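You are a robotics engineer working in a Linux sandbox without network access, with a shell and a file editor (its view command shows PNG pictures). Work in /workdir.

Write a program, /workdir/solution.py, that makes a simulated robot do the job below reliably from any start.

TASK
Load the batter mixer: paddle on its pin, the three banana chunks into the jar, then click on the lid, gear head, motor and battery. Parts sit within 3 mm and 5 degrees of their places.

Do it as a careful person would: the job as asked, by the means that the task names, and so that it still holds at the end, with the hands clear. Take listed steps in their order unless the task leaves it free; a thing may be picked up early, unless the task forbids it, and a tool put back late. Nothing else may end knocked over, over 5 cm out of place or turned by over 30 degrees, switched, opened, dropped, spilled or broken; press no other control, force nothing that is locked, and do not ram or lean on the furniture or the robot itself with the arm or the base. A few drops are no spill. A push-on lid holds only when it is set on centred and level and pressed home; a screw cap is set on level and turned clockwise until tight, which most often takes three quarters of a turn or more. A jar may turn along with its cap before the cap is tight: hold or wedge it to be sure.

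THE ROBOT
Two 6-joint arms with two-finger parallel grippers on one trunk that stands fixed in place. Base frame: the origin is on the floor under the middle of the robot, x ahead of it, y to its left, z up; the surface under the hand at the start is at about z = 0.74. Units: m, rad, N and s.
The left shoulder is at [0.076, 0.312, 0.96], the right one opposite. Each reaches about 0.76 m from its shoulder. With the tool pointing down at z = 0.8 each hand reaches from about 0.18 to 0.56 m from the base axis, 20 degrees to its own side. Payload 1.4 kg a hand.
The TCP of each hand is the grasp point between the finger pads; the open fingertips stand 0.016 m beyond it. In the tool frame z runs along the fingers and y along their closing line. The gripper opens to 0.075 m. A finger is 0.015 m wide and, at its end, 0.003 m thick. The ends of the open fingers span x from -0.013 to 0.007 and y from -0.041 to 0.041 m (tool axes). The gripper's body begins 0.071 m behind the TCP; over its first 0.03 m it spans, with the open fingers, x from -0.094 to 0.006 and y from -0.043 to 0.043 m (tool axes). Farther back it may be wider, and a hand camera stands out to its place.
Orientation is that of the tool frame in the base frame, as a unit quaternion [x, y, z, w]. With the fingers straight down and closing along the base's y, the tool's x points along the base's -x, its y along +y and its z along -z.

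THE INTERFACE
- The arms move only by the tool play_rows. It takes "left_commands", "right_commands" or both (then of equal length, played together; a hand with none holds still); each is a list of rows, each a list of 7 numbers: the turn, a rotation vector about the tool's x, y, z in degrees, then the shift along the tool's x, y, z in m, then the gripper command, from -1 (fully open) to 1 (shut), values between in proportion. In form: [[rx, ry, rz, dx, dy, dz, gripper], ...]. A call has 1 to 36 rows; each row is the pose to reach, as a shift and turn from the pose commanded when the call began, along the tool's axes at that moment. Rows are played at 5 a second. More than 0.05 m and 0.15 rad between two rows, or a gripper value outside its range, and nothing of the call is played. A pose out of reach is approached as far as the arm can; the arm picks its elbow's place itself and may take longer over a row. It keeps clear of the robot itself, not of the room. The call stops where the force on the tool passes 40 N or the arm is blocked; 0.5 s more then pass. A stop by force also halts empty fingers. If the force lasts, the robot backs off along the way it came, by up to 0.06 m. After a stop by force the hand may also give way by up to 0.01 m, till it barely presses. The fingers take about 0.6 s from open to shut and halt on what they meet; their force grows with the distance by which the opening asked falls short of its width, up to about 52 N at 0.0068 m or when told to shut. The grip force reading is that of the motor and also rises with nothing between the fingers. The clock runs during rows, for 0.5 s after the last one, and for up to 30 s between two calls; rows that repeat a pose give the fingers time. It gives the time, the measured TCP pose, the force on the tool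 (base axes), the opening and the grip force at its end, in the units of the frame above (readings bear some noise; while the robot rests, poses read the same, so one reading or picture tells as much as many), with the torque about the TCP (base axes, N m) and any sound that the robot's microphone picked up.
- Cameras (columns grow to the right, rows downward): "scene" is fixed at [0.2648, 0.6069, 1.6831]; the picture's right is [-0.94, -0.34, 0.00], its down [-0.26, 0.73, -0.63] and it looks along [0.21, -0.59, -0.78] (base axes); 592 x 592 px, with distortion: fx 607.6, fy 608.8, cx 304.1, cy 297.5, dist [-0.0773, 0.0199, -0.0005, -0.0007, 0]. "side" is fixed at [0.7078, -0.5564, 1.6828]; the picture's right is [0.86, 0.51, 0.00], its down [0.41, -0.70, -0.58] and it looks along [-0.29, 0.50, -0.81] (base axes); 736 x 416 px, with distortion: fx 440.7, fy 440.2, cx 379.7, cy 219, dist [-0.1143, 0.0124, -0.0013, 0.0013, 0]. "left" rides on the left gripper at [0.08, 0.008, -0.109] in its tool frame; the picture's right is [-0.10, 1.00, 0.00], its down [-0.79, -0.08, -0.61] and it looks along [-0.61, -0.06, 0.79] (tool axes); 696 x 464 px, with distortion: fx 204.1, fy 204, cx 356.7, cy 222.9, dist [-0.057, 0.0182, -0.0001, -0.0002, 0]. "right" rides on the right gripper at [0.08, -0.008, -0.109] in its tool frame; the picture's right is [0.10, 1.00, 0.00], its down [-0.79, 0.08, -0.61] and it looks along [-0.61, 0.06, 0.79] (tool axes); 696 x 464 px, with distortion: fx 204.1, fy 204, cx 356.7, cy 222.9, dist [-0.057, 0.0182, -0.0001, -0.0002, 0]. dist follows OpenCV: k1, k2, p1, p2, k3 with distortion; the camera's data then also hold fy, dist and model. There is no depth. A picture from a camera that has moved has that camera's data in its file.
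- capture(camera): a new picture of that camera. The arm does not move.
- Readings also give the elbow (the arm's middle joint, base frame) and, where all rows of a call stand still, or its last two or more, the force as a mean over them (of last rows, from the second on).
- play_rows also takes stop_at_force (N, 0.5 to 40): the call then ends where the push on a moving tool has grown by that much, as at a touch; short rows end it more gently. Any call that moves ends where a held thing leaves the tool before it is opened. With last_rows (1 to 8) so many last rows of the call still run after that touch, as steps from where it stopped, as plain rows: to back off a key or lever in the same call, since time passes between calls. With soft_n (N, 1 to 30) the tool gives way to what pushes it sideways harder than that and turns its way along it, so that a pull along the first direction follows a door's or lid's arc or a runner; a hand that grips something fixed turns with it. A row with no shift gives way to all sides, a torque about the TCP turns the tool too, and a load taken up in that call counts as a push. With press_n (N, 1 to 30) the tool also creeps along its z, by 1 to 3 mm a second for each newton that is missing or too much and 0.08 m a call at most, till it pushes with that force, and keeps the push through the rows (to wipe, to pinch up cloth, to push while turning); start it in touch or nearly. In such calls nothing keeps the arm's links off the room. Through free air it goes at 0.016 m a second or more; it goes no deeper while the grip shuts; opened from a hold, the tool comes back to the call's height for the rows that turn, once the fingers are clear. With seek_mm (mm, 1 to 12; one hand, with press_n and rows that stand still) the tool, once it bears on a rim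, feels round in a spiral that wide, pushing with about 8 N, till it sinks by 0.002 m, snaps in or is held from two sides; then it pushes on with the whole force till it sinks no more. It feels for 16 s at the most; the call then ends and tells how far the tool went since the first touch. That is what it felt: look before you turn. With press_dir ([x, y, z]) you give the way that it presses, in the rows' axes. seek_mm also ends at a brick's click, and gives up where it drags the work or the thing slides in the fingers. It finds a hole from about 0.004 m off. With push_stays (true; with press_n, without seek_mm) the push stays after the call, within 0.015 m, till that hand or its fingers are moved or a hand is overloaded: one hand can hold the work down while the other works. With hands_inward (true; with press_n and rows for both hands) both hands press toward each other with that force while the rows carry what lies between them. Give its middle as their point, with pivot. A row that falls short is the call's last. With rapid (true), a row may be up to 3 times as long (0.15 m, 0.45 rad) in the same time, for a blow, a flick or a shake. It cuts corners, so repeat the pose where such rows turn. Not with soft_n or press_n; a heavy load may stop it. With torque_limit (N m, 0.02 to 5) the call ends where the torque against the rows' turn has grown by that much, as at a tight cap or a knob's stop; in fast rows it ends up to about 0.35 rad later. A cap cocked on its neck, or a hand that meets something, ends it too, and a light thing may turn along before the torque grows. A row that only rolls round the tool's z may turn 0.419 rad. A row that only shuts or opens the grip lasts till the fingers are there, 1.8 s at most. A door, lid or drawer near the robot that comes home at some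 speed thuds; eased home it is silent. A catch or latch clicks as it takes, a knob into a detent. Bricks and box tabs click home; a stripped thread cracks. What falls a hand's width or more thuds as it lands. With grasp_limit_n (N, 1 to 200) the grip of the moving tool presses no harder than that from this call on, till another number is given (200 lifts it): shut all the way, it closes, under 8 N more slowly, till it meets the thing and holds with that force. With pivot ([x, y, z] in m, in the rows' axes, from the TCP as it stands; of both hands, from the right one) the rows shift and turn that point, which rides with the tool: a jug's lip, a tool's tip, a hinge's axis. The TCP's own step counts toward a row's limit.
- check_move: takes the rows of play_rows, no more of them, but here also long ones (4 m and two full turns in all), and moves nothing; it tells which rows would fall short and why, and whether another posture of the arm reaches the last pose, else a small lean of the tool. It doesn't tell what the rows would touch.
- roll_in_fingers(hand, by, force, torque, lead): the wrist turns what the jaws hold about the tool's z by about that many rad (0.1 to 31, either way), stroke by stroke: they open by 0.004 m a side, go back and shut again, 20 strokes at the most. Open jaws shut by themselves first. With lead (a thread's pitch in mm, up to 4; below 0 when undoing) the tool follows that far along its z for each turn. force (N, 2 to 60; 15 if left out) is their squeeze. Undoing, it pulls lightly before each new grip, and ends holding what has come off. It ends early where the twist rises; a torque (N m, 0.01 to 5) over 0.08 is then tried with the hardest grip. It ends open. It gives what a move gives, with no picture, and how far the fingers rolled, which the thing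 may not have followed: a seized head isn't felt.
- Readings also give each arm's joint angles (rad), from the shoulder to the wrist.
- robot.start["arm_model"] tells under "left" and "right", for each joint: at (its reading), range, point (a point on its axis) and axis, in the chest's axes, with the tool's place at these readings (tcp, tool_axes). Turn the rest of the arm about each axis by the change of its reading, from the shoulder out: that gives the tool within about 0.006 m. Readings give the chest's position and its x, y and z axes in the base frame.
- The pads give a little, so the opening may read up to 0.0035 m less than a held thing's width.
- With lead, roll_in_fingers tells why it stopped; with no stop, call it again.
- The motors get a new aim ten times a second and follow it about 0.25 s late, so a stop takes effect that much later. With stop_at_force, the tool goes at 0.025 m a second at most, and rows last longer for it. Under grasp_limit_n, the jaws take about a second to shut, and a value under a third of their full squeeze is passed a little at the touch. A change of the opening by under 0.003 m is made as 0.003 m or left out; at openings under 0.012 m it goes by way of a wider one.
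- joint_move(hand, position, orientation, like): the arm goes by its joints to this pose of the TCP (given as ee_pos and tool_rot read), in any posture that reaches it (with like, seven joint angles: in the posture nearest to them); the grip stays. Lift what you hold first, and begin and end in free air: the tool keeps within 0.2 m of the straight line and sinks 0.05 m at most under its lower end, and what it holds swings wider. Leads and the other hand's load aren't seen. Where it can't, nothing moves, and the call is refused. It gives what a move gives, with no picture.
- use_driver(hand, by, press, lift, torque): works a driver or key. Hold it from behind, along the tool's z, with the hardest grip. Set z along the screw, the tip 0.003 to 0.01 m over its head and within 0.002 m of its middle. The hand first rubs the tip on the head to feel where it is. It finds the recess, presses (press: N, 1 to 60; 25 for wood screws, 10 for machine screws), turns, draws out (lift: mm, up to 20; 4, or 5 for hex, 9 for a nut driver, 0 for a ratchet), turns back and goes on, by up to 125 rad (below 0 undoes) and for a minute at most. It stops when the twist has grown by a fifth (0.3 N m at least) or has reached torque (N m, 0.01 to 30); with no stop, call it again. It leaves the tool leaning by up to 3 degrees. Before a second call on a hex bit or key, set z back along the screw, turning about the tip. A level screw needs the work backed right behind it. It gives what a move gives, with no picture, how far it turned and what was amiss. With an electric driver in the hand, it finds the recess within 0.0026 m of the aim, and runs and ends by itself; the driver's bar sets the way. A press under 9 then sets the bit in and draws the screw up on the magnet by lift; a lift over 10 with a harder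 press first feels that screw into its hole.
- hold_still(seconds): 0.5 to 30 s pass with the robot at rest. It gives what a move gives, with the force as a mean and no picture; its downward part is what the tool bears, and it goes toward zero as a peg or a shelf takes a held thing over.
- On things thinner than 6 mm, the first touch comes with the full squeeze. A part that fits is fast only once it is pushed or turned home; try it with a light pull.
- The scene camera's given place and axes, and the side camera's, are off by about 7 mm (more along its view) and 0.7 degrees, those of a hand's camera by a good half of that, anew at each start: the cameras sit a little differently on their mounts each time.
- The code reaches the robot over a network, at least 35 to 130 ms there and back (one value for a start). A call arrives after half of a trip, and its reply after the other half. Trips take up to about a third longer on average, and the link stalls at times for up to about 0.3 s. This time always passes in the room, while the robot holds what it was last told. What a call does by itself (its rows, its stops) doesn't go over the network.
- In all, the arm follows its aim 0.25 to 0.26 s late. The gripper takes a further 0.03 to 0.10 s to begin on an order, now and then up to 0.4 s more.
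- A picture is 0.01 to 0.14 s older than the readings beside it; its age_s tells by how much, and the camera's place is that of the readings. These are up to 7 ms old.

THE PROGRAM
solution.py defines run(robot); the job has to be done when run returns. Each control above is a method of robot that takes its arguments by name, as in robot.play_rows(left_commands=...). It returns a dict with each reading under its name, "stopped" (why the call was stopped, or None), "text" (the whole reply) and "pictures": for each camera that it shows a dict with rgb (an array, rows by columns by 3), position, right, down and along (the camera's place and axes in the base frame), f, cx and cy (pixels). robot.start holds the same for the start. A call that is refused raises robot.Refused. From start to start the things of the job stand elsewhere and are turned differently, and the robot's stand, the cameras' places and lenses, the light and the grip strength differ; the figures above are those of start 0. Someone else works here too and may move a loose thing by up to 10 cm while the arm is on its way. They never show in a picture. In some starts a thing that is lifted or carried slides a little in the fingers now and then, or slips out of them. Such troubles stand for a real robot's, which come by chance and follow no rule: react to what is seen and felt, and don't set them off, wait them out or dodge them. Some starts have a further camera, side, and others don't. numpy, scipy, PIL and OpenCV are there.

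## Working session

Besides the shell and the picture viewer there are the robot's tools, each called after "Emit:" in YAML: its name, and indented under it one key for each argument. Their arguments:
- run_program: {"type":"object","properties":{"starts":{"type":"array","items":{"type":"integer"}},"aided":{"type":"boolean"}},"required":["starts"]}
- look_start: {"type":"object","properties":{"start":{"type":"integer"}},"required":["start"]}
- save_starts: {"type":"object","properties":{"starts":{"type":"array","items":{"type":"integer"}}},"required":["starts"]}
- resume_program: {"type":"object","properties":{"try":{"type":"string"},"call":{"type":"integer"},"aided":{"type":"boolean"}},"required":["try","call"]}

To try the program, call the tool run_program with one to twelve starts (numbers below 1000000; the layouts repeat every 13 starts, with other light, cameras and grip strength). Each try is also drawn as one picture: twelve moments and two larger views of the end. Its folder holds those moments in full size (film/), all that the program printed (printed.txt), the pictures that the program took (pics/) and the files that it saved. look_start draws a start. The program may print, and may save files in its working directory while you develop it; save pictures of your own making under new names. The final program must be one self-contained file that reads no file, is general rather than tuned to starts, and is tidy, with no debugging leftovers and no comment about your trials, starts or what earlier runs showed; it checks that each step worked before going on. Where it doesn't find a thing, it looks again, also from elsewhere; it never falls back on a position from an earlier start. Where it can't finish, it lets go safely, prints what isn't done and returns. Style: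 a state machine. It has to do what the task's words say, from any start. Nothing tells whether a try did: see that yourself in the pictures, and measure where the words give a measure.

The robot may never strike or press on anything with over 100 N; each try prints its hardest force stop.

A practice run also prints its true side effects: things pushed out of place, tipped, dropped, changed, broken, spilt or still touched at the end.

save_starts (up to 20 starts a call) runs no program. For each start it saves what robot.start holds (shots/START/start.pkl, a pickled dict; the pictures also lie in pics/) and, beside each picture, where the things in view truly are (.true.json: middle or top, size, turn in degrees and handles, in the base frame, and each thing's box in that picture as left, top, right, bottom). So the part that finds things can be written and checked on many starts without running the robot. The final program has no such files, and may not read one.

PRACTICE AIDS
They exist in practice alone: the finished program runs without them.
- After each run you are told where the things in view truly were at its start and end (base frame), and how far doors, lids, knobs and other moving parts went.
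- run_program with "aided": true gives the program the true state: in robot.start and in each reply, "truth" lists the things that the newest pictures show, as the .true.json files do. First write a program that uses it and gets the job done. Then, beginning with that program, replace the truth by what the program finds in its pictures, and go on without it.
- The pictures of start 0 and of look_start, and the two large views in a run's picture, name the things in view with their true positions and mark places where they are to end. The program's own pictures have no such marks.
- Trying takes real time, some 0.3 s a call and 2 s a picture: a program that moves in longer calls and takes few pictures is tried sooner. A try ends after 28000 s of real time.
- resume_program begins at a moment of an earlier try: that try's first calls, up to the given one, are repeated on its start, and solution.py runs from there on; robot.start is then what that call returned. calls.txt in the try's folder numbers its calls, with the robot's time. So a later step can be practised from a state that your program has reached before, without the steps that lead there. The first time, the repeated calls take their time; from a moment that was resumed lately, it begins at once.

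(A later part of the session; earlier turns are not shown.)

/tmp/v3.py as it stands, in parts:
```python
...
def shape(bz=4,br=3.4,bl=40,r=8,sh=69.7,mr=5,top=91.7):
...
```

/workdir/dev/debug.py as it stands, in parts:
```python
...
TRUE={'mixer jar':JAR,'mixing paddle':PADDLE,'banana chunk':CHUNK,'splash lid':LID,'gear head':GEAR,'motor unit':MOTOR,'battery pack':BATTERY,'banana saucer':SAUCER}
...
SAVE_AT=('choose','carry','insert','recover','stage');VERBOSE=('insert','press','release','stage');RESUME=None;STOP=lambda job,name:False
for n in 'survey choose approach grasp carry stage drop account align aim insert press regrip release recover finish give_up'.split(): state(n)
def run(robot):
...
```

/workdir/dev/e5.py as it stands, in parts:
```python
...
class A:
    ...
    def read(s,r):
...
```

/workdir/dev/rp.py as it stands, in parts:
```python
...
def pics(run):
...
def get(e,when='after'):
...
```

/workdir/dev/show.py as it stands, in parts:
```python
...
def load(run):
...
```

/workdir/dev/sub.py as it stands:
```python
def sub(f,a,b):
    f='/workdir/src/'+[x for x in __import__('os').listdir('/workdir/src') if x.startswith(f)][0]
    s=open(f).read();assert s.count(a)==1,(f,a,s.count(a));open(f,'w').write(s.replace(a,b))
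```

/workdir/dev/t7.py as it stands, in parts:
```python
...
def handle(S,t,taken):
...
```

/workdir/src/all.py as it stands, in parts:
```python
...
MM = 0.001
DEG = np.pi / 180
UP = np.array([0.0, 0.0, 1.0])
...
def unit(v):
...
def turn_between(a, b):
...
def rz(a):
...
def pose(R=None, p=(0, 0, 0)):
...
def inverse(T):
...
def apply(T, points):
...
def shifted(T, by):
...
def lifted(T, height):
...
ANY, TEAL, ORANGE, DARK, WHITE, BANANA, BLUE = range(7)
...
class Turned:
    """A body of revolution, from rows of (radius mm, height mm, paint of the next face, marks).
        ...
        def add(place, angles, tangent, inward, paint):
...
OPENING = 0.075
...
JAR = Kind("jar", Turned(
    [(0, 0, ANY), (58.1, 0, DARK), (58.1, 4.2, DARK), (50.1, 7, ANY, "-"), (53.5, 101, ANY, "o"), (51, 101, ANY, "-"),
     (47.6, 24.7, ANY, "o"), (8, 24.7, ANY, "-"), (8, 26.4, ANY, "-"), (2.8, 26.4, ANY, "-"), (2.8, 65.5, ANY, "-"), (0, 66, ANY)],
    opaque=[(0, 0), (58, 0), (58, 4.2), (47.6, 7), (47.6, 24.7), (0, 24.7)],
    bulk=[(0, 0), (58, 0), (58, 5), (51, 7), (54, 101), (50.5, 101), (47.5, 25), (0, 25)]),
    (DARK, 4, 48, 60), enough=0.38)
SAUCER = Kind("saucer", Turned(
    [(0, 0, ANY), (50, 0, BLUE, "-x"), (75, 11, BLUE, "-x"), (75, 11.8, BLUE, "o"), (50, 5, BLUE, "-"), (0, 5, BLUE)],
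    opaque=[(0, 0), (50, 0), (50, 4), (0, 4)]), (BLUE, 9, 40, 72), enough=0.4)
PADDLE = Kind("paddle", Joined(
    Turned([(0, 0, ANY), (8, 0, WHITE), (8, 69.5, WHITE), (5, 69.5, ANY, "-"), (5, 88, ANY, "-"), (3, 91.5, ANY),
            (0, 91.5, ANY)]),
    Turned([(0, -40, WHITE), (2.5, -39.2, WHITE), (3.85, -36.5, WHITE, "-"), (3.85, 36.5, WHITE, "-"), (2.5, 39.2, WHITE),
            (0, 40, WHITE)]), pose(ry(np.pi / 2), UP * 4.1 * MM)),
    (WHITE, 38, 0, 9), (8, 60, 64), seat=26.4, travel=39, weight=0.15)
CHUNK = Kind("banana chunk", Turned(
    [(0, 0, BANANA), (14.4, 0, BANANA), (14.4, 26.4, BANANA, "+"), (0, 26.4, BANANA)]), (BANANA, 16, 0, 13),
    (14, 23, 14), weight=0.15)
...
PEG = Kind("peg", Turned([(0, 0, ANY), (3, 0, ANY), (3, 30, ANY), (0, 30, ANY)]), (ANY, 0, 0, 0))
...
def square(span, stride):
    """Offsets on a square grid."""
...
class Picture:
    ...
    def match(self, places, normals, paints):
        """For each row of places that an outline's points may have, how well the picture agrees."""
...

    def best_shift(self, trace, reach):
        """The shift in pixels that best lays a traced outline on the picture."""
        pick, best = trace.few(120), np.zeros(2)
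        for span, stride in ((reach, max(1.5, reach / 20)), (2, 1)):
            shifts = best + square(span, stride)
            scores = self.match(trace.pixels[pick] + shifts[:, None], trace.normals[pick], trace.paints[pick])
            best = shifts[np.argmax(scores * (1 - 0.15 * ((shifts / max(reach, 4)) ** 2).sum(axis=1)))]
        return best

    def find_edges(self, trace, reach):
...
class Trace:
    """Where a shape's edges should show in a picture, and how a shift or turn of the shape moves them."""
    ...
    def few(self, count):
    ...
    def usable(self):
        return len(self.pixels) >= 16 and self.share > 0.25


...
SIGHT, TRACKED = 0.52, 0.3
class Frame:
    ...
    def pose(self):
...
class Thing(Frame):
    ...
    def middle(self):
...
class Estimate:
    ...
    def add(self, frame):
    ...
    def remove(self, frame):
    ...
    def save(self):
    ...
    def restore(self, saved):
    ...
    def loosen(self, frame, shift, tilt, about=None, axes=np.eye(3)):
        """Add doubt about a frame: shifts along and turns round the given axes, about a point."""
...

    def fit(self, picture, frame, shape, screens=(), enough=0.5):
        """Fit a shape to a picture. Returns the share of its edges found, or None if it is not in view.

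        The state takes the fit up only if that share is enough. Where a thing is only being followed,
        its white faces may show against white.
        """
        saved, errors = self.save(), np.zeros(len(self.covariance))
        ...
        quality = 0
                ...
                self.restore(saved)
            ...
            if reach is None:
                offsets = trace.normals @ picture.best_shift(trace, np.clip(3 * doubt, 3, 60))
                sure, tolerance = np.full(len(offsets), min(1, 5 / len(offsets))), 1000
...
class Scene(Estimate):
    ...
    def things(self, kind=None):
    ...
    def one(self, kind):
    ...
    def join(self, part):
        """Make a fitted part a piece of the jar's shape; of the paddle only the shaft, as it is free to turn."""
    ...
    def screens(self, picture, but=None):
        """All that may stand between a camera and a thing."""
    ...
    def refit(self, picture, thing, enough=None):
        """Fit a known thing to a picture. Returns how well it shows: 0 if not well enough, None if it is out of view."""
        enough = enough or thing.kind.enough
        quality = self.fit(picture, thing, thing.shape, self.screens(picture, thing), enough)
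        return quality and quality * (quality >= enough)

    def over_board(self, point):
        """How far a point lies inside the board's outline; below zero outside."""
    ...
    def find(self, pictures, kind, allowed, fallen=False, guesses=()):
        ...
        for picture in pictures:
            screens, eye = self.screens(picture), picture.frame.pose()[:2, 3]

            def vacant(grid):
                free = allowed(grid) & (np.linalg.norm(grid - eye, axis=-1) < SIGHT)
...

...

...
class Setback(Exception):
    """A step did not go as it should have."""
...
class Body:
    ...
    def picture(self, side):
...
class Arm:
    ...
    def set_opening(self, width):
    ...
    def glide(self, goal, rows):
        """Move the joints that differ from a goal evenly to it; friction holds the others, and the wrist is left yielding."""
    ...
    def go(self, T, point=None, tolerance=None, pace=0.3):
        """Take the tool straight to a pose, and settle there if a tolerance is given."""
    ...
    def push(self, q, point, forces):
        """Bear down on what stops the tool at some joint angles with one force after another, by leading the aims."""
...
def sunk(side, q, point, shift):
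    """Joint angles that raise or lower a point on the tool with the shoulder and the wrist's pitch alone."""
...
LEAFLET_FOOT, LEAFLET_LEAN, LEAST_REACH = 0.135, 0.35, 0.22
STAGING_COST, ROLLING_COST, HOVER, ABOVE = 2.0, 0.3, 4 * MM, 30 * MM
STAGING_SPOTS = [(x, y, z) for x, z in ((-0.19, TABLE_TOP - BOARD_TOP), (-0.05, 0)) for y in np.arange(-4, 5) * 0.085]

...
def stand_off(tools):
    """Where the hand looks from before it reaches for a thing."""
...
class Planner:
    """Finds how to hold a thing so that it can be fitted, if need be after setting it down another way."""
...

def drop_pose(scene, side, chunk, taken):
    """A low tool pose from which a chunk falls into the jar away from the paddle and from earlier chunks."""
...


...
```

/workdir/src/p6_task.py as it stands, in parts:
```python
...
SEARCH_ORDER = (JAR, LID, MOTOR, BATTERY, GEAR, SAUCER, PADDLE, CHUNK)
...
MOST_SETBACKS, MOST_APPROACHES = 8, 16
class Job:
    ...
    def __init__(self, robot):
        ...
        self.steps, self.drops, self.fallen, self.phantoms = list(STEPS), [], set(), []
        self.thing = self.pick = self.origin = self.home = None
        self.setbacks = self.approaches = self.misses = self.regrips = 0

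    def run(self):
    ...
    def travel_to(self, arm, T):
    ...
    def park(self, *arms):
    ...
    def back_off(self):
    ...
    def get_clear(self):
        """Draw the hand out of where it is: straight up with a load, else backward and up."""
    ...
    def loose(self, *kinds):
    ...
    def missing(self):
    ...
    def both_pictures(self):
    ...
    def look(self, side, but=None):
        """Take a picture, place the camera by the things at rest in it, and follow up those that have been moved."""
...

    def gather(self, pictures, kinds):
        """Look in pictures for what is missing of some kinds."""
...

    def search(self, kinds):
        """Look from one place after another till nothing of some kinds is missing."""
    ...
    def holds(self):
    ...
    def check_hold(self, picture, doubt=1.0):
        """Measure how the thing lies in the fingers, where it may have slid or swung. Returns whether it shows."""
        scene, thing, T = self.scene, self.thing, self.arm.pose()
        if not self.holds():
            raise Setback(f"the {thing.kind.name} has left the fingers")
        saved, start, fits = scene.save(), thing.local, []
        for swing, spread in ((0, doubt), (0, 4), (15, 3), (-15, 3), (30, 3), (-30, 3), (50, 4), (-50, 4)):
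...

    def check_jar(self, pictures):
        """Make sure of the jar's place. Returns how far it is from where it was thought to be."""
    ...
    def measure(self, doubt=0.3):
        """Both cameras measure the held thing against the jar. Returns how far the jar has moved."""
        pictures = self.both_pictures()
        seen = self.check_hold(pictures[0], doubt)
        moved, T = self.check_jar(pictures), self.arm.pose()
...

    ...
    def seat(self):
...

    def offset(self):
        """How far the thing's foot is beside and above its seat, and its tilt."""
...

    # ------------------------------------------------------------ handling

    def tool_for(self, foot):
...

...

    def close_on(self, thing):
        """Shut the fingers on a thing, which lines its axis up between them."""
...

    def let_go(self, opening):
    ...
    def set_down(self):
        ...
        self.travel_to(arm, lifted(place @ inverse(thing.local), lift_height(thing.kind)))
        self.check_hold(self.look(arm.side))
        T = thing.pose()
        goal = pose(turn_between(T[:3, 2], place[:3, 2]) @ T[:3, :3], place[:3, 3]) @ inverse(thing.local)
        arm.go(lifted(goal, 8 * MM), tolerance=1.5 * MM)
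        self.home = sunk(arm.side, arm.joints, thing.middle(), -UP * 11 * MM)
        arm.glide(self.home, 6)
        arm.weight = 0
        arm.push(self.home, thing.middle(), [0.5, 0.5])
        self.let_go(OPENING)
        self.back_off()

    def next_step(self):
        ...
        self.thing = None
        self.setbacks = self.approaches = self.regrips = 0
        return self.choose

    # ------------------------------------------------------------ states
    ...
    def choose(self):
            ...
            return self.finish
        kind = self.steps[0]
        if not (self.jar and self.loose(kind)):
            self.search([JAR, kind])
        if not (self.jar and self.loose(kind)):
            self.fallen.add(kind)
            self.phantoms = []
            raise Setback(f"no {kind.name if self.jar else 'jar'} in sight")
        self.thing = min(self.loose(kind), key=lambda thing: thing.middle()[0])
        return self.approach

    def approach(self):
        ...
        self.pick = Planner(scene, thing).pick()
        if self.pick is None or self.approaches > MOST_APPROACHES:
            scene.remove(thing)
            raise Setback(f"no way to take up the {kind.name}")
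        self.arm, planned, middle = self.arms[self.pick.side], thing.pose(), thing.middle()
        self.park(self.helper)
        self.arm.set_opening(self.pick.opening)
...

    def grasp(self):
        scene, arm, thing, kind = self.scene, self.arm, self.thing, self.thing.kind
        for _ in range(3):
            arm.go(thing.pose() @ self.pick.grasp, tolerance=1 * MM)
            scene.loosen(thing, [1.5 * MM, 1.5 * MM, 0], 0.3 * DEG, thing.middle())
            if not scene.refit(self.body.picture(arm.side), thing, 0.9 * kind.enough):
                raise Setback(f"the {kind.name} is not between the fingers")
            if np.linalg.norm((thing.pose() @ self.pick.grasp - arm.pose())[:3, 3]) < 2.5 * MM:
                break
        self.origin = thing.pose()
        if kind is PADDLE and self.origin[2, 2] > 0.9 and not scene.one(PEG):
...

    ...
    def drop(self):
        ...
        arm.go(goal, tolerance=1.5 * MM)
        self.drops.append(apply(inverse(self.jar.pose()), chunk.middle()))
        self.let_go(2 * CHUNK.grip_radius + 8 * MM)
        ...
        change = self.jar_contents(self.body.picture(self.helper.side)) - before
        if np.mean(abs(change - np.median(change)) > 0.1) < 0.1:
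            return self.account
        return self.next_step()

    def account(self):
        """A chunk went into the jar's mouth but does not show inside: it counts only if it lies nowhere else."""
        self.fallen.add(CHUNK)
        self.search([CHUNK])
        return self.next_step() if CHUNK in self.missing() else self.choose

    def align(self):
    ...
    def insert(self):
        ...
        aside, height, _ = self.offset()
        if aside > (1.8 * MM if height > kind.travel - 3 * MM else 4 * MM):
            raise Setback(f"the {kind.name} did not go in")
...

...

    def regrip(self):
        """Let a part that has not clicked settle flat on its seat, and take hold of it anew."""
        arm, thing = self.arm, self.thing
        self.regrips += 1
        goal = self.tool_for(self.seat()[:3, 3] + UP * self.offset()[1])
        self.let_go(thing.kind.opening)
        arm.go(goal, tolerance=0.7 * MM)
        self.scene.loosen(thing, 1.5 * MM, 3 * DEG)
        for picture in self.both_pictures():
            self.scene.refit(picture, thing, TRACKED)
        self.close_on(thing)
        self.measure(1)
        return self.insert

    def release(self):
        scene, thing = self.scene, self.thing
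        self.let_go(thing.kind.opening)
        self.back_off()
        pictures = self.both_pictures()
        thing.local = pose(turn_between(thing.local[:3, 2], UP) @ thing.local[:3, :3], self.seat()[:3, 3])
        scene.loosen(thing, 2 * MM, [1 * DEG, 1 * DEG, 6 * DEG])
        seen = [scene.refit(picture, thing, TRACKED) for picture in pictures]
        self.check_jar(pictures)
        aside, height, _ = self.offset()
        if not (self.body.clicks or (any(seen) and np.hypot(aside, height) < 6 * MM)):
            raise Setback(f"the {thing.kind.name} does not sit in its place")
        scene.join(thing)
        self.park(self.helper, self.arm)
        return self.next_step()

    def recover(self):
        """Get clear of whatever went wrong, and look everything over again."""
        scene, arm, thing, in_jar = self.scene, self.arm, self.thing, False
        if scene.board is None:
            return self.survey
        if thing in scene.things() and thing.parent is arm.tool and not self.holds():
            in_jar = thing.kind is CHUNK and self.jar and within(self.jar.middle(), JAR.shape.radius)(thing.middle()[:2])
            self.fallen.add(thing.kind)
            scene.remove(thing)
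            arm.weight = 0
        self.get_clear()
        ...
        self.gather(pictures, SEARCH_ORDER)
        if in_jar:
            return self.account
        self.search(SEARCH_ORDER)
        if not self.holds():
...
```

```bash
cd /workdir/runs; awk '/== insert battery #352/{c=1} c&&n++<26' 033_start10/log.txt | cut -c1-170;  awk '/== release battery/{c=1} c&&n++<16' 033_start10/log.txt | cut -c1-170; cat ../dev/rp.py
```

```text
== insert battery #352 t=488 real=940
   #353 r n2 F[-2.2 -1.   0.6] w45.4 g53.1 off [-0.92  0.53  9.77] tilt 1.1 
   #354 r n2 F[-2.5 -2.2  0.4] w45.4 g53.4 off [-0.89  0.87  7.18] tilt 0.9 
   #355 r n2 F[-2.9 -1.   1.4] w45.4 g53.2 off [-1.06  0.9   6.95] tilt 0.8 
   #356 r n2 F[-3.2 -3.2  2.7] w45.4 g53.2 off [-1.11  1.33  6.33] tilt 0.8 
   #357 r n4 F[-3.9 -2.9  1.3] w45.4 g53.9 off [-1.05  1.24  6.33] tilt 0.8 
   #358 r n2 F[-1.8 -1.9  2.8] w45.4 g53.2 off [-1.09  1.08  5.93] tilt 0.8 
  pic94 #359 right TRUE d[0. 0.] foot229 tilt1 jar[0.558, 0.056, 0.804]
  pic95 #360 left TRUE d[0. 0.] foot229 tilt1 jar[0.558, 0.056, 0.804]
     hold q0.62 slid 0.3mm 0.2deg w45.4 off [-1.07  1.18  5.97] tilt 0.9
     find jar None
     find jar None
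  !!  the jar is not where it was
== recover battery #360 t=495 real=966
  pic96 #364 right 
  pic97 #365 left 
     jar ok 0.68 e[ 6.9 15.6 65.6] tl0/0 
     jar ok 0.74 e[ 6.1 16.3 65.5] tl0/0 
  pic98 #366 right 
     hold q0.74 slid 0.3mm 0.1deg w45.4 
== carry battery #366 t=506 real=1000
== align battery #367 t=514 real=1013
  pic99 #368 right TRUE d[-1. -6.] foot255 tilt2 jar[0.558, 0.056, 0.804]
  pic100 #369 left TRUE d[-1. -6.] foot255 tilt2 jar[0.558, 0.056, 0.804]
     hold q0.74 slid 0.9mm 0.2deg w45.4 off [-1.77  0.26 35.94] tilt 0.8
     jar ok 0.77 e[ 6.4 16.  65.6] tl0/0 
== release battery #454 t=614 real=1342
   #455 r n1 F[-1.2 -0.9 -0.3] w67.5 g0.1  
   #456 r n8 F[4.8 4.2 0. ] w67.5 g0.1  
  pic124 #457 right TRUE d[0. 0.] foot222 tilt0 jar[0.559, 0.057, 0.804]
  pic125 #458 left TRUE d[0. 0.] foot222 tilt0 jar[0.559, 0.057, 0.804]
     battery ok 0.86 e[ 6.3 15.4 -0.4] tl1/0 
     battery ok 0.80 e[ 5.7 16.3 -0.4] tl1/0 
     find jar None
     find jar None
  !!  the jar is not where it was
== recover battery #458 t=618 real=1349
  pic126 #462 right TRUE d[0. 0.] foot222 tilt0 jar[0.559, 0.057, 0.804]
  pic127 #463 left TRUE d[0. 0.] foot222 tilt0 jar[0.559, 0.057, 0.804]
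     jar ok 0.69 e[ 4.3 15.2 65.5] tl0/0 
     jar ok 0.75 e[ 4.  15.4 65.5] tl0/0 
     battery ok 0.83 e[ 5.5 16.6 -0.9] tl1/0 
from lib import *
src=open('/workdir/dev/debug.py').read();exec(src[:src.index('def L(*a)')])
def pics(run):
    return pickle.load(open(glob.glob(f'/workdir/runs/{run}/pics.pkl')[0],'rb'))
def rgb(e): return cv2.imdecode(e['png'],1)
def get(e,when='after'):
    S=load_scene(e.get(when) or e['before']);return S,Picture(dict(e['pic'],rgb=rgb(e)),S.cameras[e['side']])
def drawn(e,sc=1,box=None,when='after',dots=True):
    S,p=get(e,when);tr=[Trace(p,t.shape,t.pose(),S.screens(p,t),4) for t in S.things() if t.kind is not PEG] if dots else []
    im=overlay(rgb(e),tr,sc,box)
    if S.board is not None and box is None:
        u=p.project(apply(inverse(p.frame.pose())@S.board,[(x*.12,y,0) for x in(1,-1) for y in np.linspace(-.43,.43,30)]+[(x,y*.43,0) for y in(1,-1) for x in np.linspace(-.12,.12,12)]))
        for v in u: cv2.circle(im,tuple((v*sc).astype(int).tolist()),1,(0,0,255),-1)
    return cv2.rotate(im,cv2.ROTATE_180)
if __name__=='__main__':
    a=sys.argv;ims=[];lab=[];sc=float(os.environ.get('SC',1));box=eval(os.environ.get('BOX','None'))
    for spec in a[1:]:
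        run,idx=spec.split(':');P=pics(run)
        for i in eval('['+idx+']'): ims.append(drawn(P[i],sc,box,os.environ.get('WHEN','after'),not os.environ.get('RAW')));lab.append(f"{run} {i} {P[i]['state']} {P[i]['side']}")
    sheet(ims,cols=int(os.environ.get('COLS',2)),labels=lab)
```

```bash
cd /workdir/dev; OMP_NUM_THREADS=1 python3 rp.py 033_start10:94,95,124,125; OMP_NUM_THREADS=1 python3 - <<'E'
from rp import *
P=pics('033_start10')
for i in (90,91,92,93,94,95,124,125):
    S,p=get(P[i],'before');j=S.one(JAR);t=Trace(p,j.shape,j.pose(),S.screens(p,j));print(i,P[i]['side'],len(t.pixels),round(t.share,2),S.refit(p,j,.3))
E
```

```text
90 right 131 0.22 None
91 left 115 0.26 0.6557016673598625
92 right 131 0.22 None
93 left 111 0.25 0.7196101184298349
94 right 129 0.21 None
95 left 96 0.22 None
124 right 100 0.18 None
125 left 107 0.25 None
```

View /tmp/s.png

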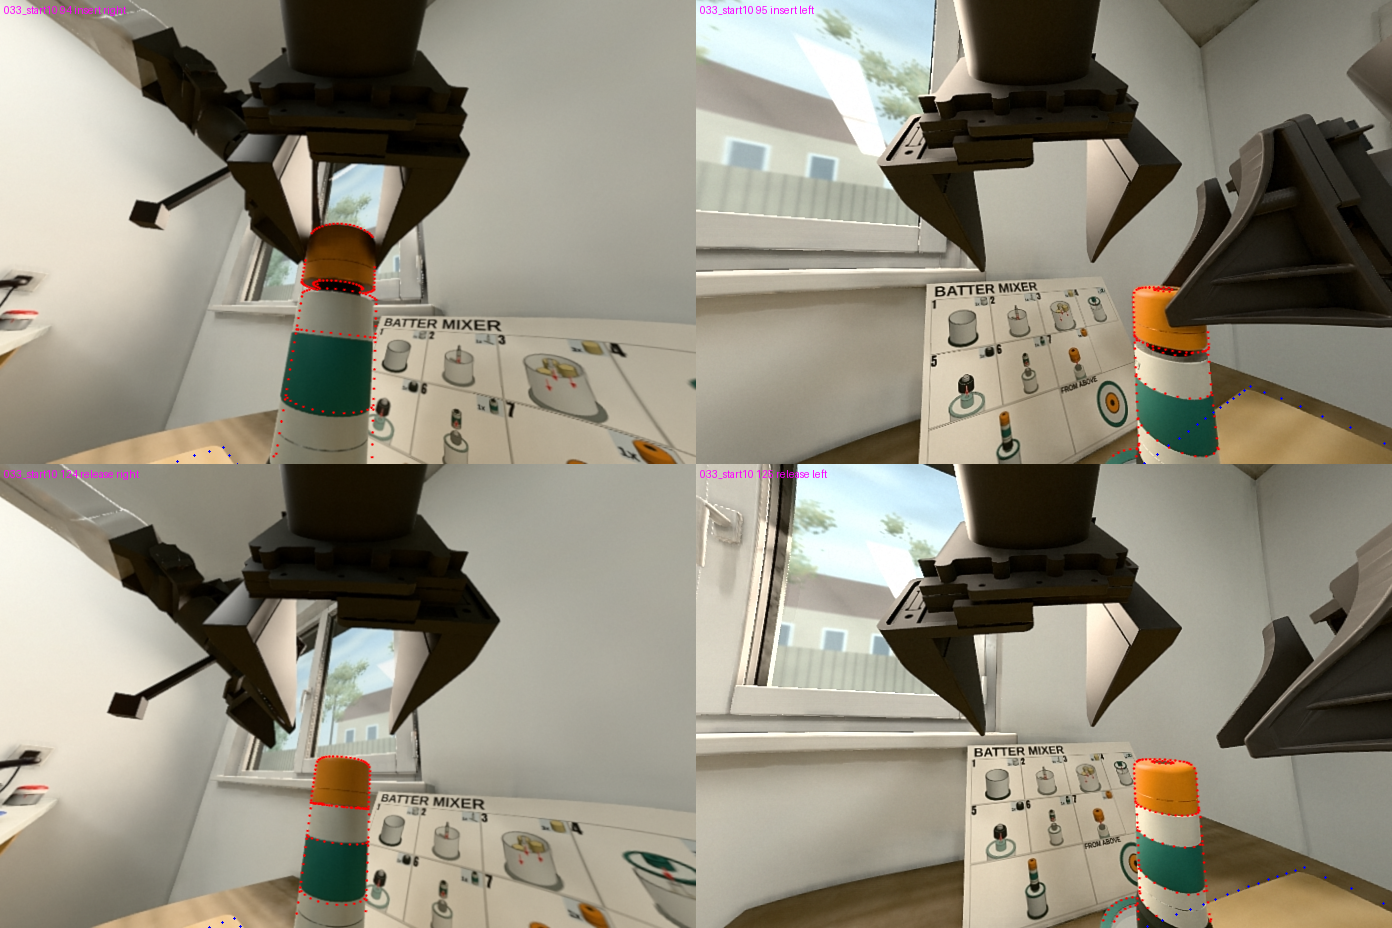

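```bash
cd /workdir/runs; grep -n "!!" 033_start5/log.txt 033_start4/log.txt; for n in $(grep -n "!!" 033_start5/log.txt | cut -d: -f1); do sed -n "$((n-14)),$((n+24))p" 033_start5/log.txt | cut -c1-170; echo ......; done
```

```text
033_start5/log.txt:143:  !!  the banana chunk is not between the fingers
033_start5/log.txt:479:  !!  the right arm stopped in row 6 (right hand): the held thing left the tool; the commanded pose is now the measured one
033_start4/log.txt:453:  !!  the battery did not go in
== choose banana chunk #84 t=117 real=219
== approach banana chunk #84 t=117 real=219
     pick left c0.1 th45 sk0 h23 staged=False q[-11.2  26.6 134.7 -25.9  81.2  -7.4]
  pic25 #87 left 
     jar ok 0.52 e[-17.6   4.2   9.2] tl0/0 
     find banana chunk 0.75 e[-23.2   4.7   0.2] tl1/0
     pick left c0.1 th45 sk0 h23 staged=False q[-11.2  26.7 134.4 -25.4  81.2  -7.7]
== grasp banana chunk #87 t=122 real=226
     settle 0 calls [ 0.8 -0.1 -1.6] lag [ 0.3  1.3 -1.2 -0.9  0.2  0.5]
  pic26 #89 left 
     banana chunk ok 0.47 e[-25.7   3.9   1.5] tl1/0 
     settle 5 calls [-0.1  0.4  1.8] lag [-0.4 -0.1 -0.1 -0.9 -0.7 -1. ]
  pic27 #96 left 
     banana chunk FAIL 0.42 e[-25.7   3.9   1.5] tl1/0 
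  !!  the banana chunk is not between the fingers
== recover banana chunk #96 t=133 real=237
  pic28 #99 left 
  pic29 #100 right 
     jar ok 0.61 e[-17.9   3.8   9.2] tl0/0 
     jar ok 0.59 e[-17.9   3.7   9.2] tl0/0 
     banana chunk ok 0.74 e[-23.6   5.1   1.6] tl1/0 
== choose banana chunk #100 t=139 real=244
== approach banana chunk #100 t=139 real=244
     pick left c0.1 th45 sk0 h23 staged=False q[-11.6  26.4 133.4 -23.1  80.3  -8.7]
  pic30 #103 left 
     jar ok 0.55 e[-16.7   4.8   9.3] tl0/0 
     find banana chunk 0.72 e[-22.1   5.6   0. ] tl1/0
     pick left c0.1 th45 sk0 h23 staged=False q[-11.2  26.9 133.6 -24.2  80.8  -9.8]
== grasp banana chunk #103 t=144 real=250
     settle 0 calls [-0.3 -0.3 -1.5] lag [ 0.3  1.1 -1.  -1.1  0.4 -0.6]
  pic31 #105 left 
     banana chunk ok 0.67 e[-22.    4.8  -0.2] tl0/0 
     settle 7 calls [ 0.1 -0.4 -1.9] lag [ 0.4 -0.  -0.1  0.6  0.7  0. ]
  pic32 #114 left 
     banana chunk ok 0.68 e[-22.2   4.9  -0.1] tl0/0 
   #116 l n1 F[-0.5  1.  -1.4] w26.6 g6.3  stopped in row 1 (left hand): the held thing left the tool; the commanded pose is now the measured one
  pic33 #120 left 
     hold q0.70 slid 0.9mm 0.5deg w26.6 
== carry banana chunk #120 t=163 real=279
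......
== choose battery #355 t=496 real=960
== approach battery #355 t=496 real=960
     pick right c0.1 th50 sk0 h21 staged=False q[ -8.4  40.4 115.5 -26.5  91.2   0.5]
  pic97 #358 right 
     find battery 0.77 e[-11.6   5.6   0.3] tl1/0
     pick right c0.1 th50 sk-0 h21 staged=False q[ -8.9  40.3 115.6 -26.2  90.9   0.3]
== grasp battery #358 t=501 real=967
     settle 3 calls [ 0.2 -0.8  0.4] lag [-0.1  0.2 -0.3  1.  -0.2 -0. ]
  pic98 #363 right 
     battery ok 0.84 e[-12.2   5.9   0.2] tl1/0 
  pic99 #366 right 
     hold q0.74 slid 0.3mm 0.5deg w45.9 
== carry battery #366 t=511 real=986
   #367 r n34 F[-0.2  0.1 -0.9] w0.0 g43.5  stopped in row 6 (right hand): the held thing left the tool; the commanded pose is now the measured one
  !!  the right arm stopped in row 6 (right hand): the held thing left the tool; the commanded pose is now the measured one
== recover battery #367 t=515 real=991
  pic100 #371 right 
  pic101 #372 left 
     jar ok 0.69 e[-16.9   8.3  65.9] tl0/0 
     jar ok 0.73 e[-18.1   9.3  66. ] tl0/0 
     find battery 0.83 e[-4.5 13.3 -7.2] tl1/0
== choose battery #372 t=520 real=999
== approach battery #372 t=520 real=999
     pick right c0.2 th50 sk-0 h26 staged=False q[ -4.9  41.6 111.2 -22.4  85.8  -2.9]
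  pic102 #375 right 
     find battery 0.77 e[-11.4  10.2   0.3] tl1/0
     pick right c0.1 th50 sk-0 h21 staged=False q[ -3.2  41.7 111.6 -22.7  93.8   3.7]
== grasp battery #375 t=527 real=1009
     settle 2 calls [ 0.1  0.5 -0.3] lag [ 0.   0.1 -0.3  0.9 -0.5 -0.4]
  pic103 #379 right 
     battery ok 0.79 e[-13.5  10.6   0.2] tl0/0 
  pic104 #382 right 
     hold q0.88 slid 1.3mm 1.5deg w45.6 
== carry battery #382 t=537 real=1027
== align battery #383 t=544 real=1043
  pic105 #384 right TRUE d[-3.  1.] foot260 tilt1 jar[0.52, 0.028, 0.804]
  pic106 #385 left TRUE d[-3.  1.] foot260 tilt1 jar[0.52, 0.028, 0.804]
     hold q0.90 slid 0.3mm 1.5deg w45.6 off [-1.9   0.57 39.96] tilt 1.2
     jar ok 0.62 e[-17.7  10.   66. ] tl0/0 
......
```

```bash
cd /workdir/runs; n=$(grep -n "!!" 033_start4/log.txt | cut -d: -f1); sed -n "$((n-22)),$((n+1))p" 033_start4/log.txt | cut -c1-170; grep -h -E "left the tool|thud|heard" 033_*/log.txt | sed 's/.*g[0-9.]* //' | sed 's/off.*tilt [0-9.]*//; s/row [0-9]*/row/' | sort | uniq -c
```

```text
  pic94 #374 left TRUE d[-3. -1.] foot233 tilt1 jar[0.566, -0.007, 0.804]
     hold q0.88 slid 1.6mm 0.4deg w45.6 off [-1.23  0.1  11.4 ] tilt 0.5
     jar ok 0.73 e[-0.1  3.5 65. ] tl0/0 
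     battery ok 0.90  off [-1.67 -0.04 11.11] tilt 0.6
     settle 2 calls [ 0.3 -0.2 -1. ] lag [-0.   0.  -0.7  0.2  0.6 -0.1]
  pic95 #378 right TRUE d[-2. -1.] foot237 tilt1 jar[0.566, -0.007, 0.804]
  pic96 #379 left TRUE d[-2. -1.] foot237 tilt1 jar[0.566, -0.007, 0.804]
     hold q0.84 slid 0.7mm 0.4deg w45.6 off [ 0.05  0.32 14.53] tilt 0.5
     jar ok 0.73 e[ 0.3  3.3 65. ] tl0/0 
     battery ok 0.91  off [-0.75  0.42 14.49] tilt 1.0
== insert battery #379 t=510 real=1024
   #380 r n2 F[-4.7 -3.1 -2.4] w45.6 g60.0 off [-1.19  0.59 11.16] tilt 0.6 
   #381 r n2 F[-5.  -3.3 -4.1] w45.6 g60.5 off [-0.89  0.41  7.89] tilt 0.3 
   #382 r n2 F[-3.8 -1.  -0.2] w45.6 g60.1 off [-0.56  0.03  7.43] tilt 0.3 
   #383 r n2 F[-7.2 -4.3 -1.8] w45.6 g60.1 off [0.52 0.57 5.99] tilt 0.3 
   #384 r n4 F[-2.9 -2.1  2. ] w45.6 g60.3 off [0.43 0.91 6.  ] tilt 0.3 
   #385 r n2 F[-2.4 -1.   0.6] w45.6 g60.1 off [0.18 1.11 5.9 ] tilt 0.3 
  pic97 #386 right TRUE d[1. 0.] foot229 tilt0 jar[0.565, -0.008, 0.804]
  pic98 #387 left TRUE d[1. 0.] foot229 tilt0 jar[0.565, -0.008, 0.804]
     hold q0.88 slid 0.5mm 0.3deg w45.6 off [0.1  1.23 6.38] tilt 0.4
     jar ok 0.75 e[ 0.3  4.7 65. ] tl0/0 
     battery ok 0.95  off [1.61 0.97 7.35] tilt 0.3
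  !!  the battery did not go in
== recover battery #387 t=517 real=1051
     28  heard: snap
     20 left the tool; the commanded pose is now the measured one
```

```bash
cd /workdir/dev; SC=3 BOX="(260,120,460,290)" OMP_NUM_THREADS=1 python3 rp.py 033_start5:25,26,27,32; grep -h -E "left the tool" ../runs/0{2,3}*/log.txt | grep -E " w(0|1)\.[0-9]" | cut -c1-120; grep -l -E "w(0|1)\.[0-9] .*left the tool" ../runs/0{2,3}*/log.txt
```

```text
   #367 r n34 F[-0.2  0.1 -0.9] w0.0 g43.5  stopped in row 6 (right hand): the held thing left the tool; the commanded p
../runs/033_start5/log.txt
```

View /tmp/s.png

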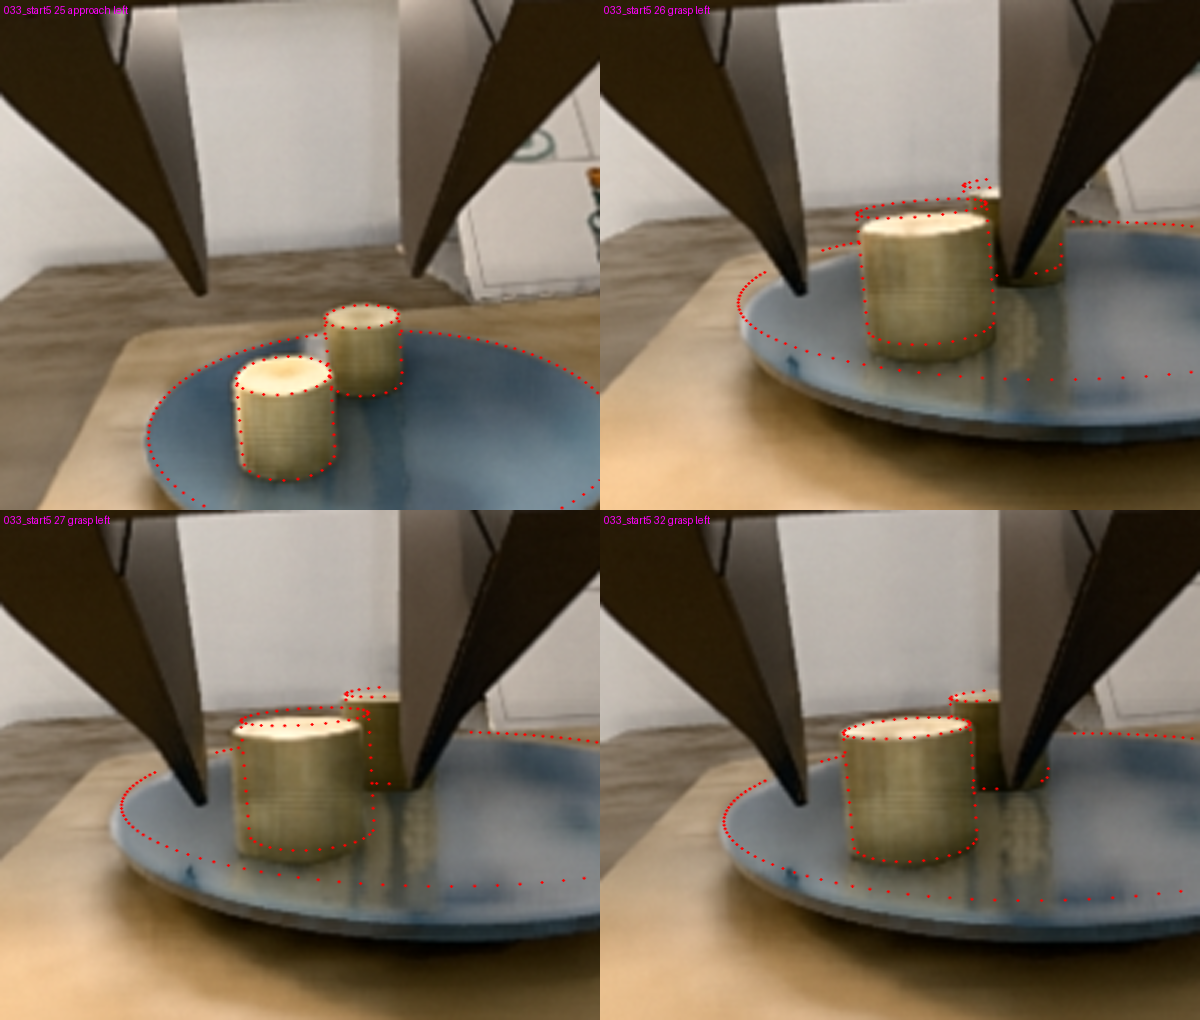

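```bash
cd /workdir/dev; python3 - <<'E'
from sub import sub
sub('p3','''    def best_shift(self, trace, reach):
        """The shift in pixels that best lays a traced outline on the picture."""
        pick, best = trace.few(120), np.zeros(2)
        for span, stride in ((reach, max(1.5, reach / 20)), (2, 1)):
            shifts = best + square(span, stride)
            scores = self.match(trace.pixels[pick] + shifts[:, None], trace.normals[pick], trace.paints[pick])
            best = shifts[np.argmax(scores * (1 - 0.15 * ((shifts / max(reach, 4)) ** 2).sum(axis=1)))]
        return best
''','''    def best_shift(self, trace, reach, passed_over):
        """The shift in pixels that best lays a traced outline on the picture, once some better ones are passed over."""
        pick = trace.few(120)

        def best_of(shifts):
            scores = self.match(trace.pixels[pick] + shifts[:, None], trace.normals[pick], trace.paints[pick])
            return shifts[np.argmax(scores * (1 - 0.15 * ((shifts / max(reach, 4)) ** 2).sum(axis=1)))]

        shifts = square(reach + 2 * passed_over, max(1.5, reach / 20))
        for _ in range(passed_over):
            shifts = shifts[np.linalg.norm(shifts - best_of(shifts), axis=1) > 3.5]
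        return best_of(best_of(shifts) + square(2 - passed_over, 1))
''')
sub('p3','''    def fit(self, picture, frame, shape, screens=(), enough=0.5):''','''    def fit(self, picture, frame, shape, screens=(), enough=0.5, passed_over=0):''')
sub('p3','''picture.best_shift(trace, np.clip(3 * doubt, 3, 60))''','''picture.best_shift(trace, np.clip(3 * doubt, 3, 60), passed_over)''')
sub('p3','''        return len(self.pixels) >= 16 and self.share > 0.25
''','''        return len(self.pixels) >= (16 if self.share > 0.25 else 70)
''')
E
cat > r1.py <<'E'
from rp import *
from multiprocessing import Pool
def job(run):
    out=[]
    for i,e in enumerate(pics(run)):
        if e['state'] in('survey','recover','choose'): continue
        S,p=get(e,'before')
        for t in S.things():
            if t.kind in(PEG,SAUCER) or np.linalg.norm(t.middle()-p.frame.pose()[:3,3])>.3: continue
            sv=S.save();qs=[];ps=[]
            for r in (0,1):
                S.loosen(t,[1.5*MM,1.5*MM,0],0.3*DEG,t.middle())
                qs.append(S.fit(p,t,t.shape,S.screens(p,t),.3,r) or 0);ps.append(apply(inverse(p.frame.pose()),t.middle()));S.restore(sv)
            if max(qs)>0: out.append((run,i,e['state'],t.kind.name,*qs,np.linalg.norm(ps[0]-ps[1])*1000))
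    return out
if __name__=='__main__':
    with Pool(2) as p: o=sum(p.map(job,sys.argv[1:]),[])
    print(len(o))
    for r in o:
        if r[5]>r[4]+.06 and r[5]>.4: print(*r[:4],np.round(r[4:],2))
E
time OMP_NUM_THREADS=1 python3 r1.py 033_start5 033_start4 033_start8 033_start12
```

```text
888
033_start5 26 grasp banana chunk [0.5 0.6 6.1]
033_start5 27 grasp banana chunk [0.4 0.6 3.7]
033_start12 71 align gear head [0.7 0.8 0.2]
033_start12 74 aim gear head [0.6 0.7 2.7]
033_start12 79 release gear head [0.5 0.7 4.2]
real	0m57.611s
user	1m48.697s
sys	0m0.528s
```

```bash
cd /workdir/dev; cat > r2.py <<'E'
from rp import *
for d in sys.argv[1:]:
  for f in sorted(glob.glob(f'/workdir/runs/{d}_*/pics.pkl')):
    P=pickle.load(open(f,'rb'));last={}
    for i,e in enumerate(P):
        S=e['before'];held=[x[1] for x in S['frames'] if x[0]=='Thing' and x[2] is not None]
        for t in e['truth']:
            k=TRUE.get(t['name'])
            if k in(None,CHUNK): continue
            c=np.array(t['centre'])
            if k.name in held or c[2]>.82: last.pop(k,None);continue
            if k in last and np.linalg.norm(c-last[k])>.008: print(f.split('/')[3],i,e['state'],k.name,(last[k]*1000).round(),'->',(c*1000).round())
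            last[k]=c
E
OMP_NUM_THREADS=1 python3 r2.py 029 030 033
```

```text
030_start4 50 approach gear head [ 443. -394.  776.] -> [ 508. -362.  776.]
030_start4 81 grasp motor [ 278. -185.  764.] -> [ 244. -127.  764.]
030_start4 90 grasp motor [ 244. -127.  764.] -> [ 208. -167.  763.]
033_start11 55 approach gear head [ 578. -389.  776.] -> [ 606. -448.  776.]
```

```bash
cd /workdir/dev; python3 - <<'E'
from sub import sub
sub('p3','''        enough = enough or thing.kind.enough
        quality = self.fit(picture, thing, thing.shape, self.screens(picture, thing), enough)
        return quality and quality * (quality >= enough)
''','''        enough, screens, saved = enough or thing.kind.enough, self.screens(picture, thing), self.save()
        quality = self.fit(picture, thing, thing.shape, screens, enough)
        if quality is not None and quality < 0.7:
            first = self.save()
            self.restore(saved)
            second = self.fit(picture, thing, thing.shape, screens, enough, passed_over=1)
            if second > quality + 0.06:
                quality = second
            else:
                self.restore(first)
        return quality and quality * (quality >= enough)
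''')
sub('p3','''            screens, eye = self.screens(picture), picture.frame.pose()[:2, 3]
''','''            screens, eye = self.screens(picture), picture.frame.pose()[:2, 3]
            screens += [(JAR_FILLING, inverse(jar.pose())) for jar in self.things(JAR) if kind is CHUNK]
''')
sub('p2','''    (DARK, 4, 48, 60), enough=0.38)
''','''    (DARK, 4, 48, 60), (23,), weight=3.0, enough=0.38)
JAR_FILLING = Turned([(0, 0, ANY), (54, 0, ANY), (54, 75, ANY), (0, 75, ANY)])
''')
sub('p5','''def drop_pose(scene''','''def jar_shift(scene, thing, cost):
    """A small shift of the jar on the board that makes a thing much cheaper to take up, or None."""
    jar = scene.one(JAR)
    start, away, best = jar.local, unit((jar.middle() - thing.middle()) * [1, 1, 0]), None
    for angle in (0, 30, -30, 60, -60, 90, -90):
        shift = rz(angle * DEG) @ away * JAR_SHIFT
        jar.local = shifted(start, shift)
        gaps = [np.hypot(*(jar.middle() - other.middle())[:2]) - other.shape.radius for other in scene.things() if other is not jar]
        if scene.over_board(jar.middle()) > 42 * MM and min(gaps) > JAR.shape.radius + 15 * MM:
            pick = Planner(scene, thing).pick()
            if pick and pick.cost < min(cost, CRAMPED):
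                cost, best = pick.cost, shift
    jar.local = start
    return best


def drop_pose(scene''')
sub('p5','''STAGING_COST, ROLLING_COST, HOVER, ABOVE = 2.0, 0.3, 4 * MM, 30 * MM
''','''STAGING_COST, ROLLING_COST, CRAMPED = 2.0, 0.3, 9.0
HOVER, ABOVE, JAR_SHIFT = 4 * MM, 30 * MM, 38 * MM
''')
sub('p6','''        self.thing = self.pick = self.origin = self.home = None
        self.setbacks = self.approaches = self.misses = self.regrips = 0
''','''        self.thing = self.pick = self.origin = self.home = self.handle = None
        self.setbacks = self.approaches = self.misses = self.regrips = self.unproven = 0
        self.jar_shifted = False
''')
sub('p6','''    # ------------------------------------------------------------ handling
''','''    def check_seat(self, height, doubt):
        """Look for the released part at about some height over its seat. Returns whether it shows."""
        thing, pictures = self.thing, self.both_pictures()
        self.check_jar(pictures)
        thing.local = pose(turn_between(thing.local[:3, 2], UP) @ thing.local[:3, :3], apply(self.seat(), UP * height))
        self.scene.loosen(thing, [2 * MM, 2 * MM, doubt], [2 * DEG, 2 * DEG, 6 * DEG])
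        return any([self.scene.refit(picture, thing, TRACKED) for picture in pictures])

    # ------------------------------------------------------------ handling
''')
sub('p6','''    def close_on(self, thing):''','''    def reach_for(self, thing):
        """Bring the open fingers round a thing, looking to see that they are."""
        scene, arm = self.scene, self.arm
        for _ in range(3):
            arm.go(thing.pose() @ self.pick.grasp, tolerance=1 * MM)
            scene.loosen(thing, [1.5 * MM, 1.5 * MM, 0], 0.3 * DEG, thing.middle())
            if not scene.refit(self.body.picture(arm.side), thing, 0.9 * thing.kind.enough):
                raise Setback(f"the {thing.kind.name} is not between the fingers")
            if np.linalg.norm((thing.pose() @ self.pick.grasp - arm.pose())[:3, 3]) < 2.5 * MM:
                break

    def close_on(self, thing):''')
sub('p6','''        self.check_hold(self.look(arm.side))
        T = thing.pose()
''','''        self.check_hold(self.look(arm.side))
        self.lower_to(place)

    def lower_to(self, place):
        """Bring the held thing gently down on a place close by, and leave it there."""
        arm, thing, T = self.arm, self.thing, self.thing.pose()
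''')
sub('p6','''        self.home = sunk(arm.side, arm.joints, thing.middle(), -UP * 11 * MM)
        arm.glide(self.home, 6)
        arm.weight = 0
        arm.push(self.home, thing.middle(), [0.5, 0.5])
''','''        down = sunk(arm.side, arm.joints, thing.middle(), -UP * 11 * MM)
        arm.glide(down, 6)
        arm.weight = 0
        arm.push(down, thing.middle(), [0.5, 0.5])
''')
sub('p6','''        self.setbacks = self.approaches = self.regrips = 0
        return self.choose
''','''        self.setbacks = self.approaches = self.regrips = self.body.clicks = 0
        return self.choose
''')
sub('p6','''        kind = self.steps[0]
        if not (self.jar and self.loose(kind)):
            self.search([JAR, kind])
        if not (self.jar and self.loose(kind)):
            self.fallen.add(kind)
''','''        kind = self.steps[0]
        if not (self.jar and self.loose(kind)):
            self.search([JAR, kind])
        if not (self.jar and self.loose(kind)):
            if self.jar and kind is CHUNK and self.unproven:
                print("A chunk that went down over the jar lies nowhere outside it.")
                self.unproven -= 1
                return self.next_step()
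            self.fallen.add(kind)
''')
sub('p6','''        if self.pick is None or self.approaches > MOST_APPROACHES:
            scene.remove(thing)
            raise Setback(f"no way to take up the {kind.name}")
''','''        if self.handle and not self.jar_shifted and (self.pick is None or self.pick.cost > CRAMPED):
            return self.make_room
        if self.pick is None or self.approaches > MOST_APPROACHES:
            self.dismiss(thing)
            raise Setback(f"no way to take up the {kind.name}")
''')
sub('p6','''            scene.remove(thing)
            self.phantoms.append(thing)
            self.fallen.add(kind)
''','''            self.dismiss(thing)
''')
sub('p6','''    def gather(self, pictures, kinds):''','''    def dismiss(self, thing):
        """Give a sighting up, so that the thing is looked for elsewhere and in any attitude."""
        self.scene.remove(thing)
        self.phantoms.append(thing)
        self.fallen.add(thing.kind)

    def gather(self, pictures, kinds):''')
sub('p6','''    def grasp(self):
        scene, arm, thing, kind = self.scene, self.arm, self.thing, self.thing.kind
        for _ in range(3):
            arm.go(thing.pose() @ self.pick.grasp, tolerance=1 * MM)
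            scene.loosen(thing, [1.5 * MM, 1.5 * MM, 0], 0.3 * DEG, thing.middle())
            if not scene.refit(self.body.picture(arm.side), thing, 0.9 * kind.enough):
                raise Setback(f"the {kind.name} is not between the fingers")
            if np.linalg.norm((thing.pose() @ self.pick.grasp - arm.pose())[:3, 3]) < 2.5 * MM:
                break
''','''    def make_room(self):
        """Shift the mixer a little by its topmost part, where it bars the way to the next one."""
        shift = jar_shift(self.scene, self.thing, CRAMPED)
        if shift is None:
            self.handle = None
            return self.approach
        self.pick, self.arm = self.handle, self.arms[self.handle.side]
        self.park(self.helper)
        self.arm.set_opening(OPENING)
        self.travel_to(self.arm, stand_off(self.jar.pose() @ self.pick.grasp))
        self.check_jar([self.look(self.arm.side)])
        self.thing = self.jar
        self.reach_for(self.jar)
        place, self.jar_shifted = shifted(self.jar.pose(), shift), True
        self.close_on(self.jar)
        self.arm.weight = JAR.weight
        self.arm.go(lifted(self.arm.pose(), 10 * MM))
        self.lower_to(place)
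        self.check_jar([self.body.picture(self.arm.side)])
        return self.choose

    def grasp(self):
        scene, arm, thing, kind = self.scene, self.arm, self.thing, self.thing.kind
        self.reach_for(thing)
''')
sub('p6','''        if np.mean(abs(change - np.median(change)) > 0.1) < 0.1:
            return self.account
        return self.next_step()

    def account(self):
        """A chunk went into the jar's mouth but does not show inside: it counts only if it lies nowhere else."""
        self.fallen.add(CHUNK)
        self.search([CHUNK])
        return self.next_step() if CHUNK in self.missing() else self.choose
''','''        if np.mean(abs(change - np.median(change)) > 0.1) > 0.05:
            return self.next_step()
        self.fallen.add(CHUNK)
        self.unproven += 1
        return self.choose
''')
sub('p6','''        self.drops.append(apply(''','''        if not self.holds():
            raise Setback("the chunk has left the fingers")
        self.drops.append(apply(''')
sub('p6','(1.8 * MM if height','(2.3 * MM if height')
s=open('/workdir/src/p6_task.py').read()
a=s.index('    def regrip(self):');b=s.index('        pictures = self.both_pictures()\n        for each in self.loose(*SEARCH_ORDER)')
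s=s[:a]+'''    def regrip(self):
        """Let a part that has not clicked, or has slipped, settle on its seat, and take hold of it anew."""
        thing, kind, grasp = self.thing, self.thing.kind, inverse(self.thing.local)
        self.regrips += 1
        self.let_go(kind.opening)
        if not self.check_seat(0 if kind is PADDLE else kind.travel / 2, 4 * MM):
            self.scene.remove(thing)
            self.fallen.add(kind)
            raise Setback(f"the {kind.name} does not lie on its seat")
        T = thing.pose()
        self.arm.go(pose(turn_between(T[:3, 2], UP) @ T[:3, :3], T[:3, 3]) @ grasp, tolerance=0.7 * MM)
        self.close_on(thing)
        self.measure(1)
        self.misses = 0
        return self.insert

    def release(self):
        self.let_go(self.thing.kind.opening)
        self.back_off()
        return self.inspect

    def inspect(self):
        """A part is home if it has clicked, or if it has no catch and shows in its place."""
        thing, seen = self.thing, self.check_seat(0, 2 * MM)
        if not (self.body.clicks or (seen and np.hypot(*self.offset()[:2]) < 6 * MM)):
            raise Setback(f"the {thing.kind.name} does not sit in its place")
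        if self.body.clicks:
            self.handle = self.pick._replace(grasp=pose(p=UP * thing.kind.seat) @ self.pick.grasp)
        self.scene.join(thing)
        self.next_step()
        self.park(self.helper, self.arm)
        return self.choose

    def recover(self):
        """Get clear of whatever went wrong, and look everything over again."""
        scene, arm, thing = self.scene, self.arm, self.thing
        if scene.board is None:
            return self.survey
        known = thing in scene.things()
        aside = self.offset()[0] if known and self.jar and thing is not self.jar else np.inf
        clicked = self.body.clicks and aside < 6 * MM
        if known and thing.parent is arm.tool:
            if clicked or thing is self.jar:
                self.let_go(OPENING)
            elif not self.holds():
                if aside < 12 * MM and thing.kind is not CHUNK:
                    return self.regrip
                self.unproven += thing.kind is CHUNK and aside < JAR.shape.radius + 30 * MM
                self.fallen.add(thing.kind)
                scene.remove(thing)
                arm.weight = 0
        self.get_clear()
        self.park(self.helper, arm)
        if clicked:
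            return self.inspect
'''+s[b:]
s=s.replace('''        if in_jar:
            return self.account
''','')
open('/workdir/src/p6_task.py','w').write(s)
s=open('debug.py').read().replace('drop account align','drop make_room align').replace('regrip release recover','regrip release inspect recover');open('debug.py','w').write(s)
E
grep -n "handle" /workdir/src/p6_task.py
```

```text
24:        self.thing = self.pick = self.origin = self.home = self.handle = None
314:        if self.handle and not self.jar_shifted and (self.pick is None or self.pick.cost > CRAMPED):
339:            self.handle = None
341:        self.pick, self.arm = self.handle, self.arms[self.handle.side]
513:            self.handle = self.pick._replace(grasp=pose(p=UP * thing.kind.seat) @ self.pick.grasp)
```

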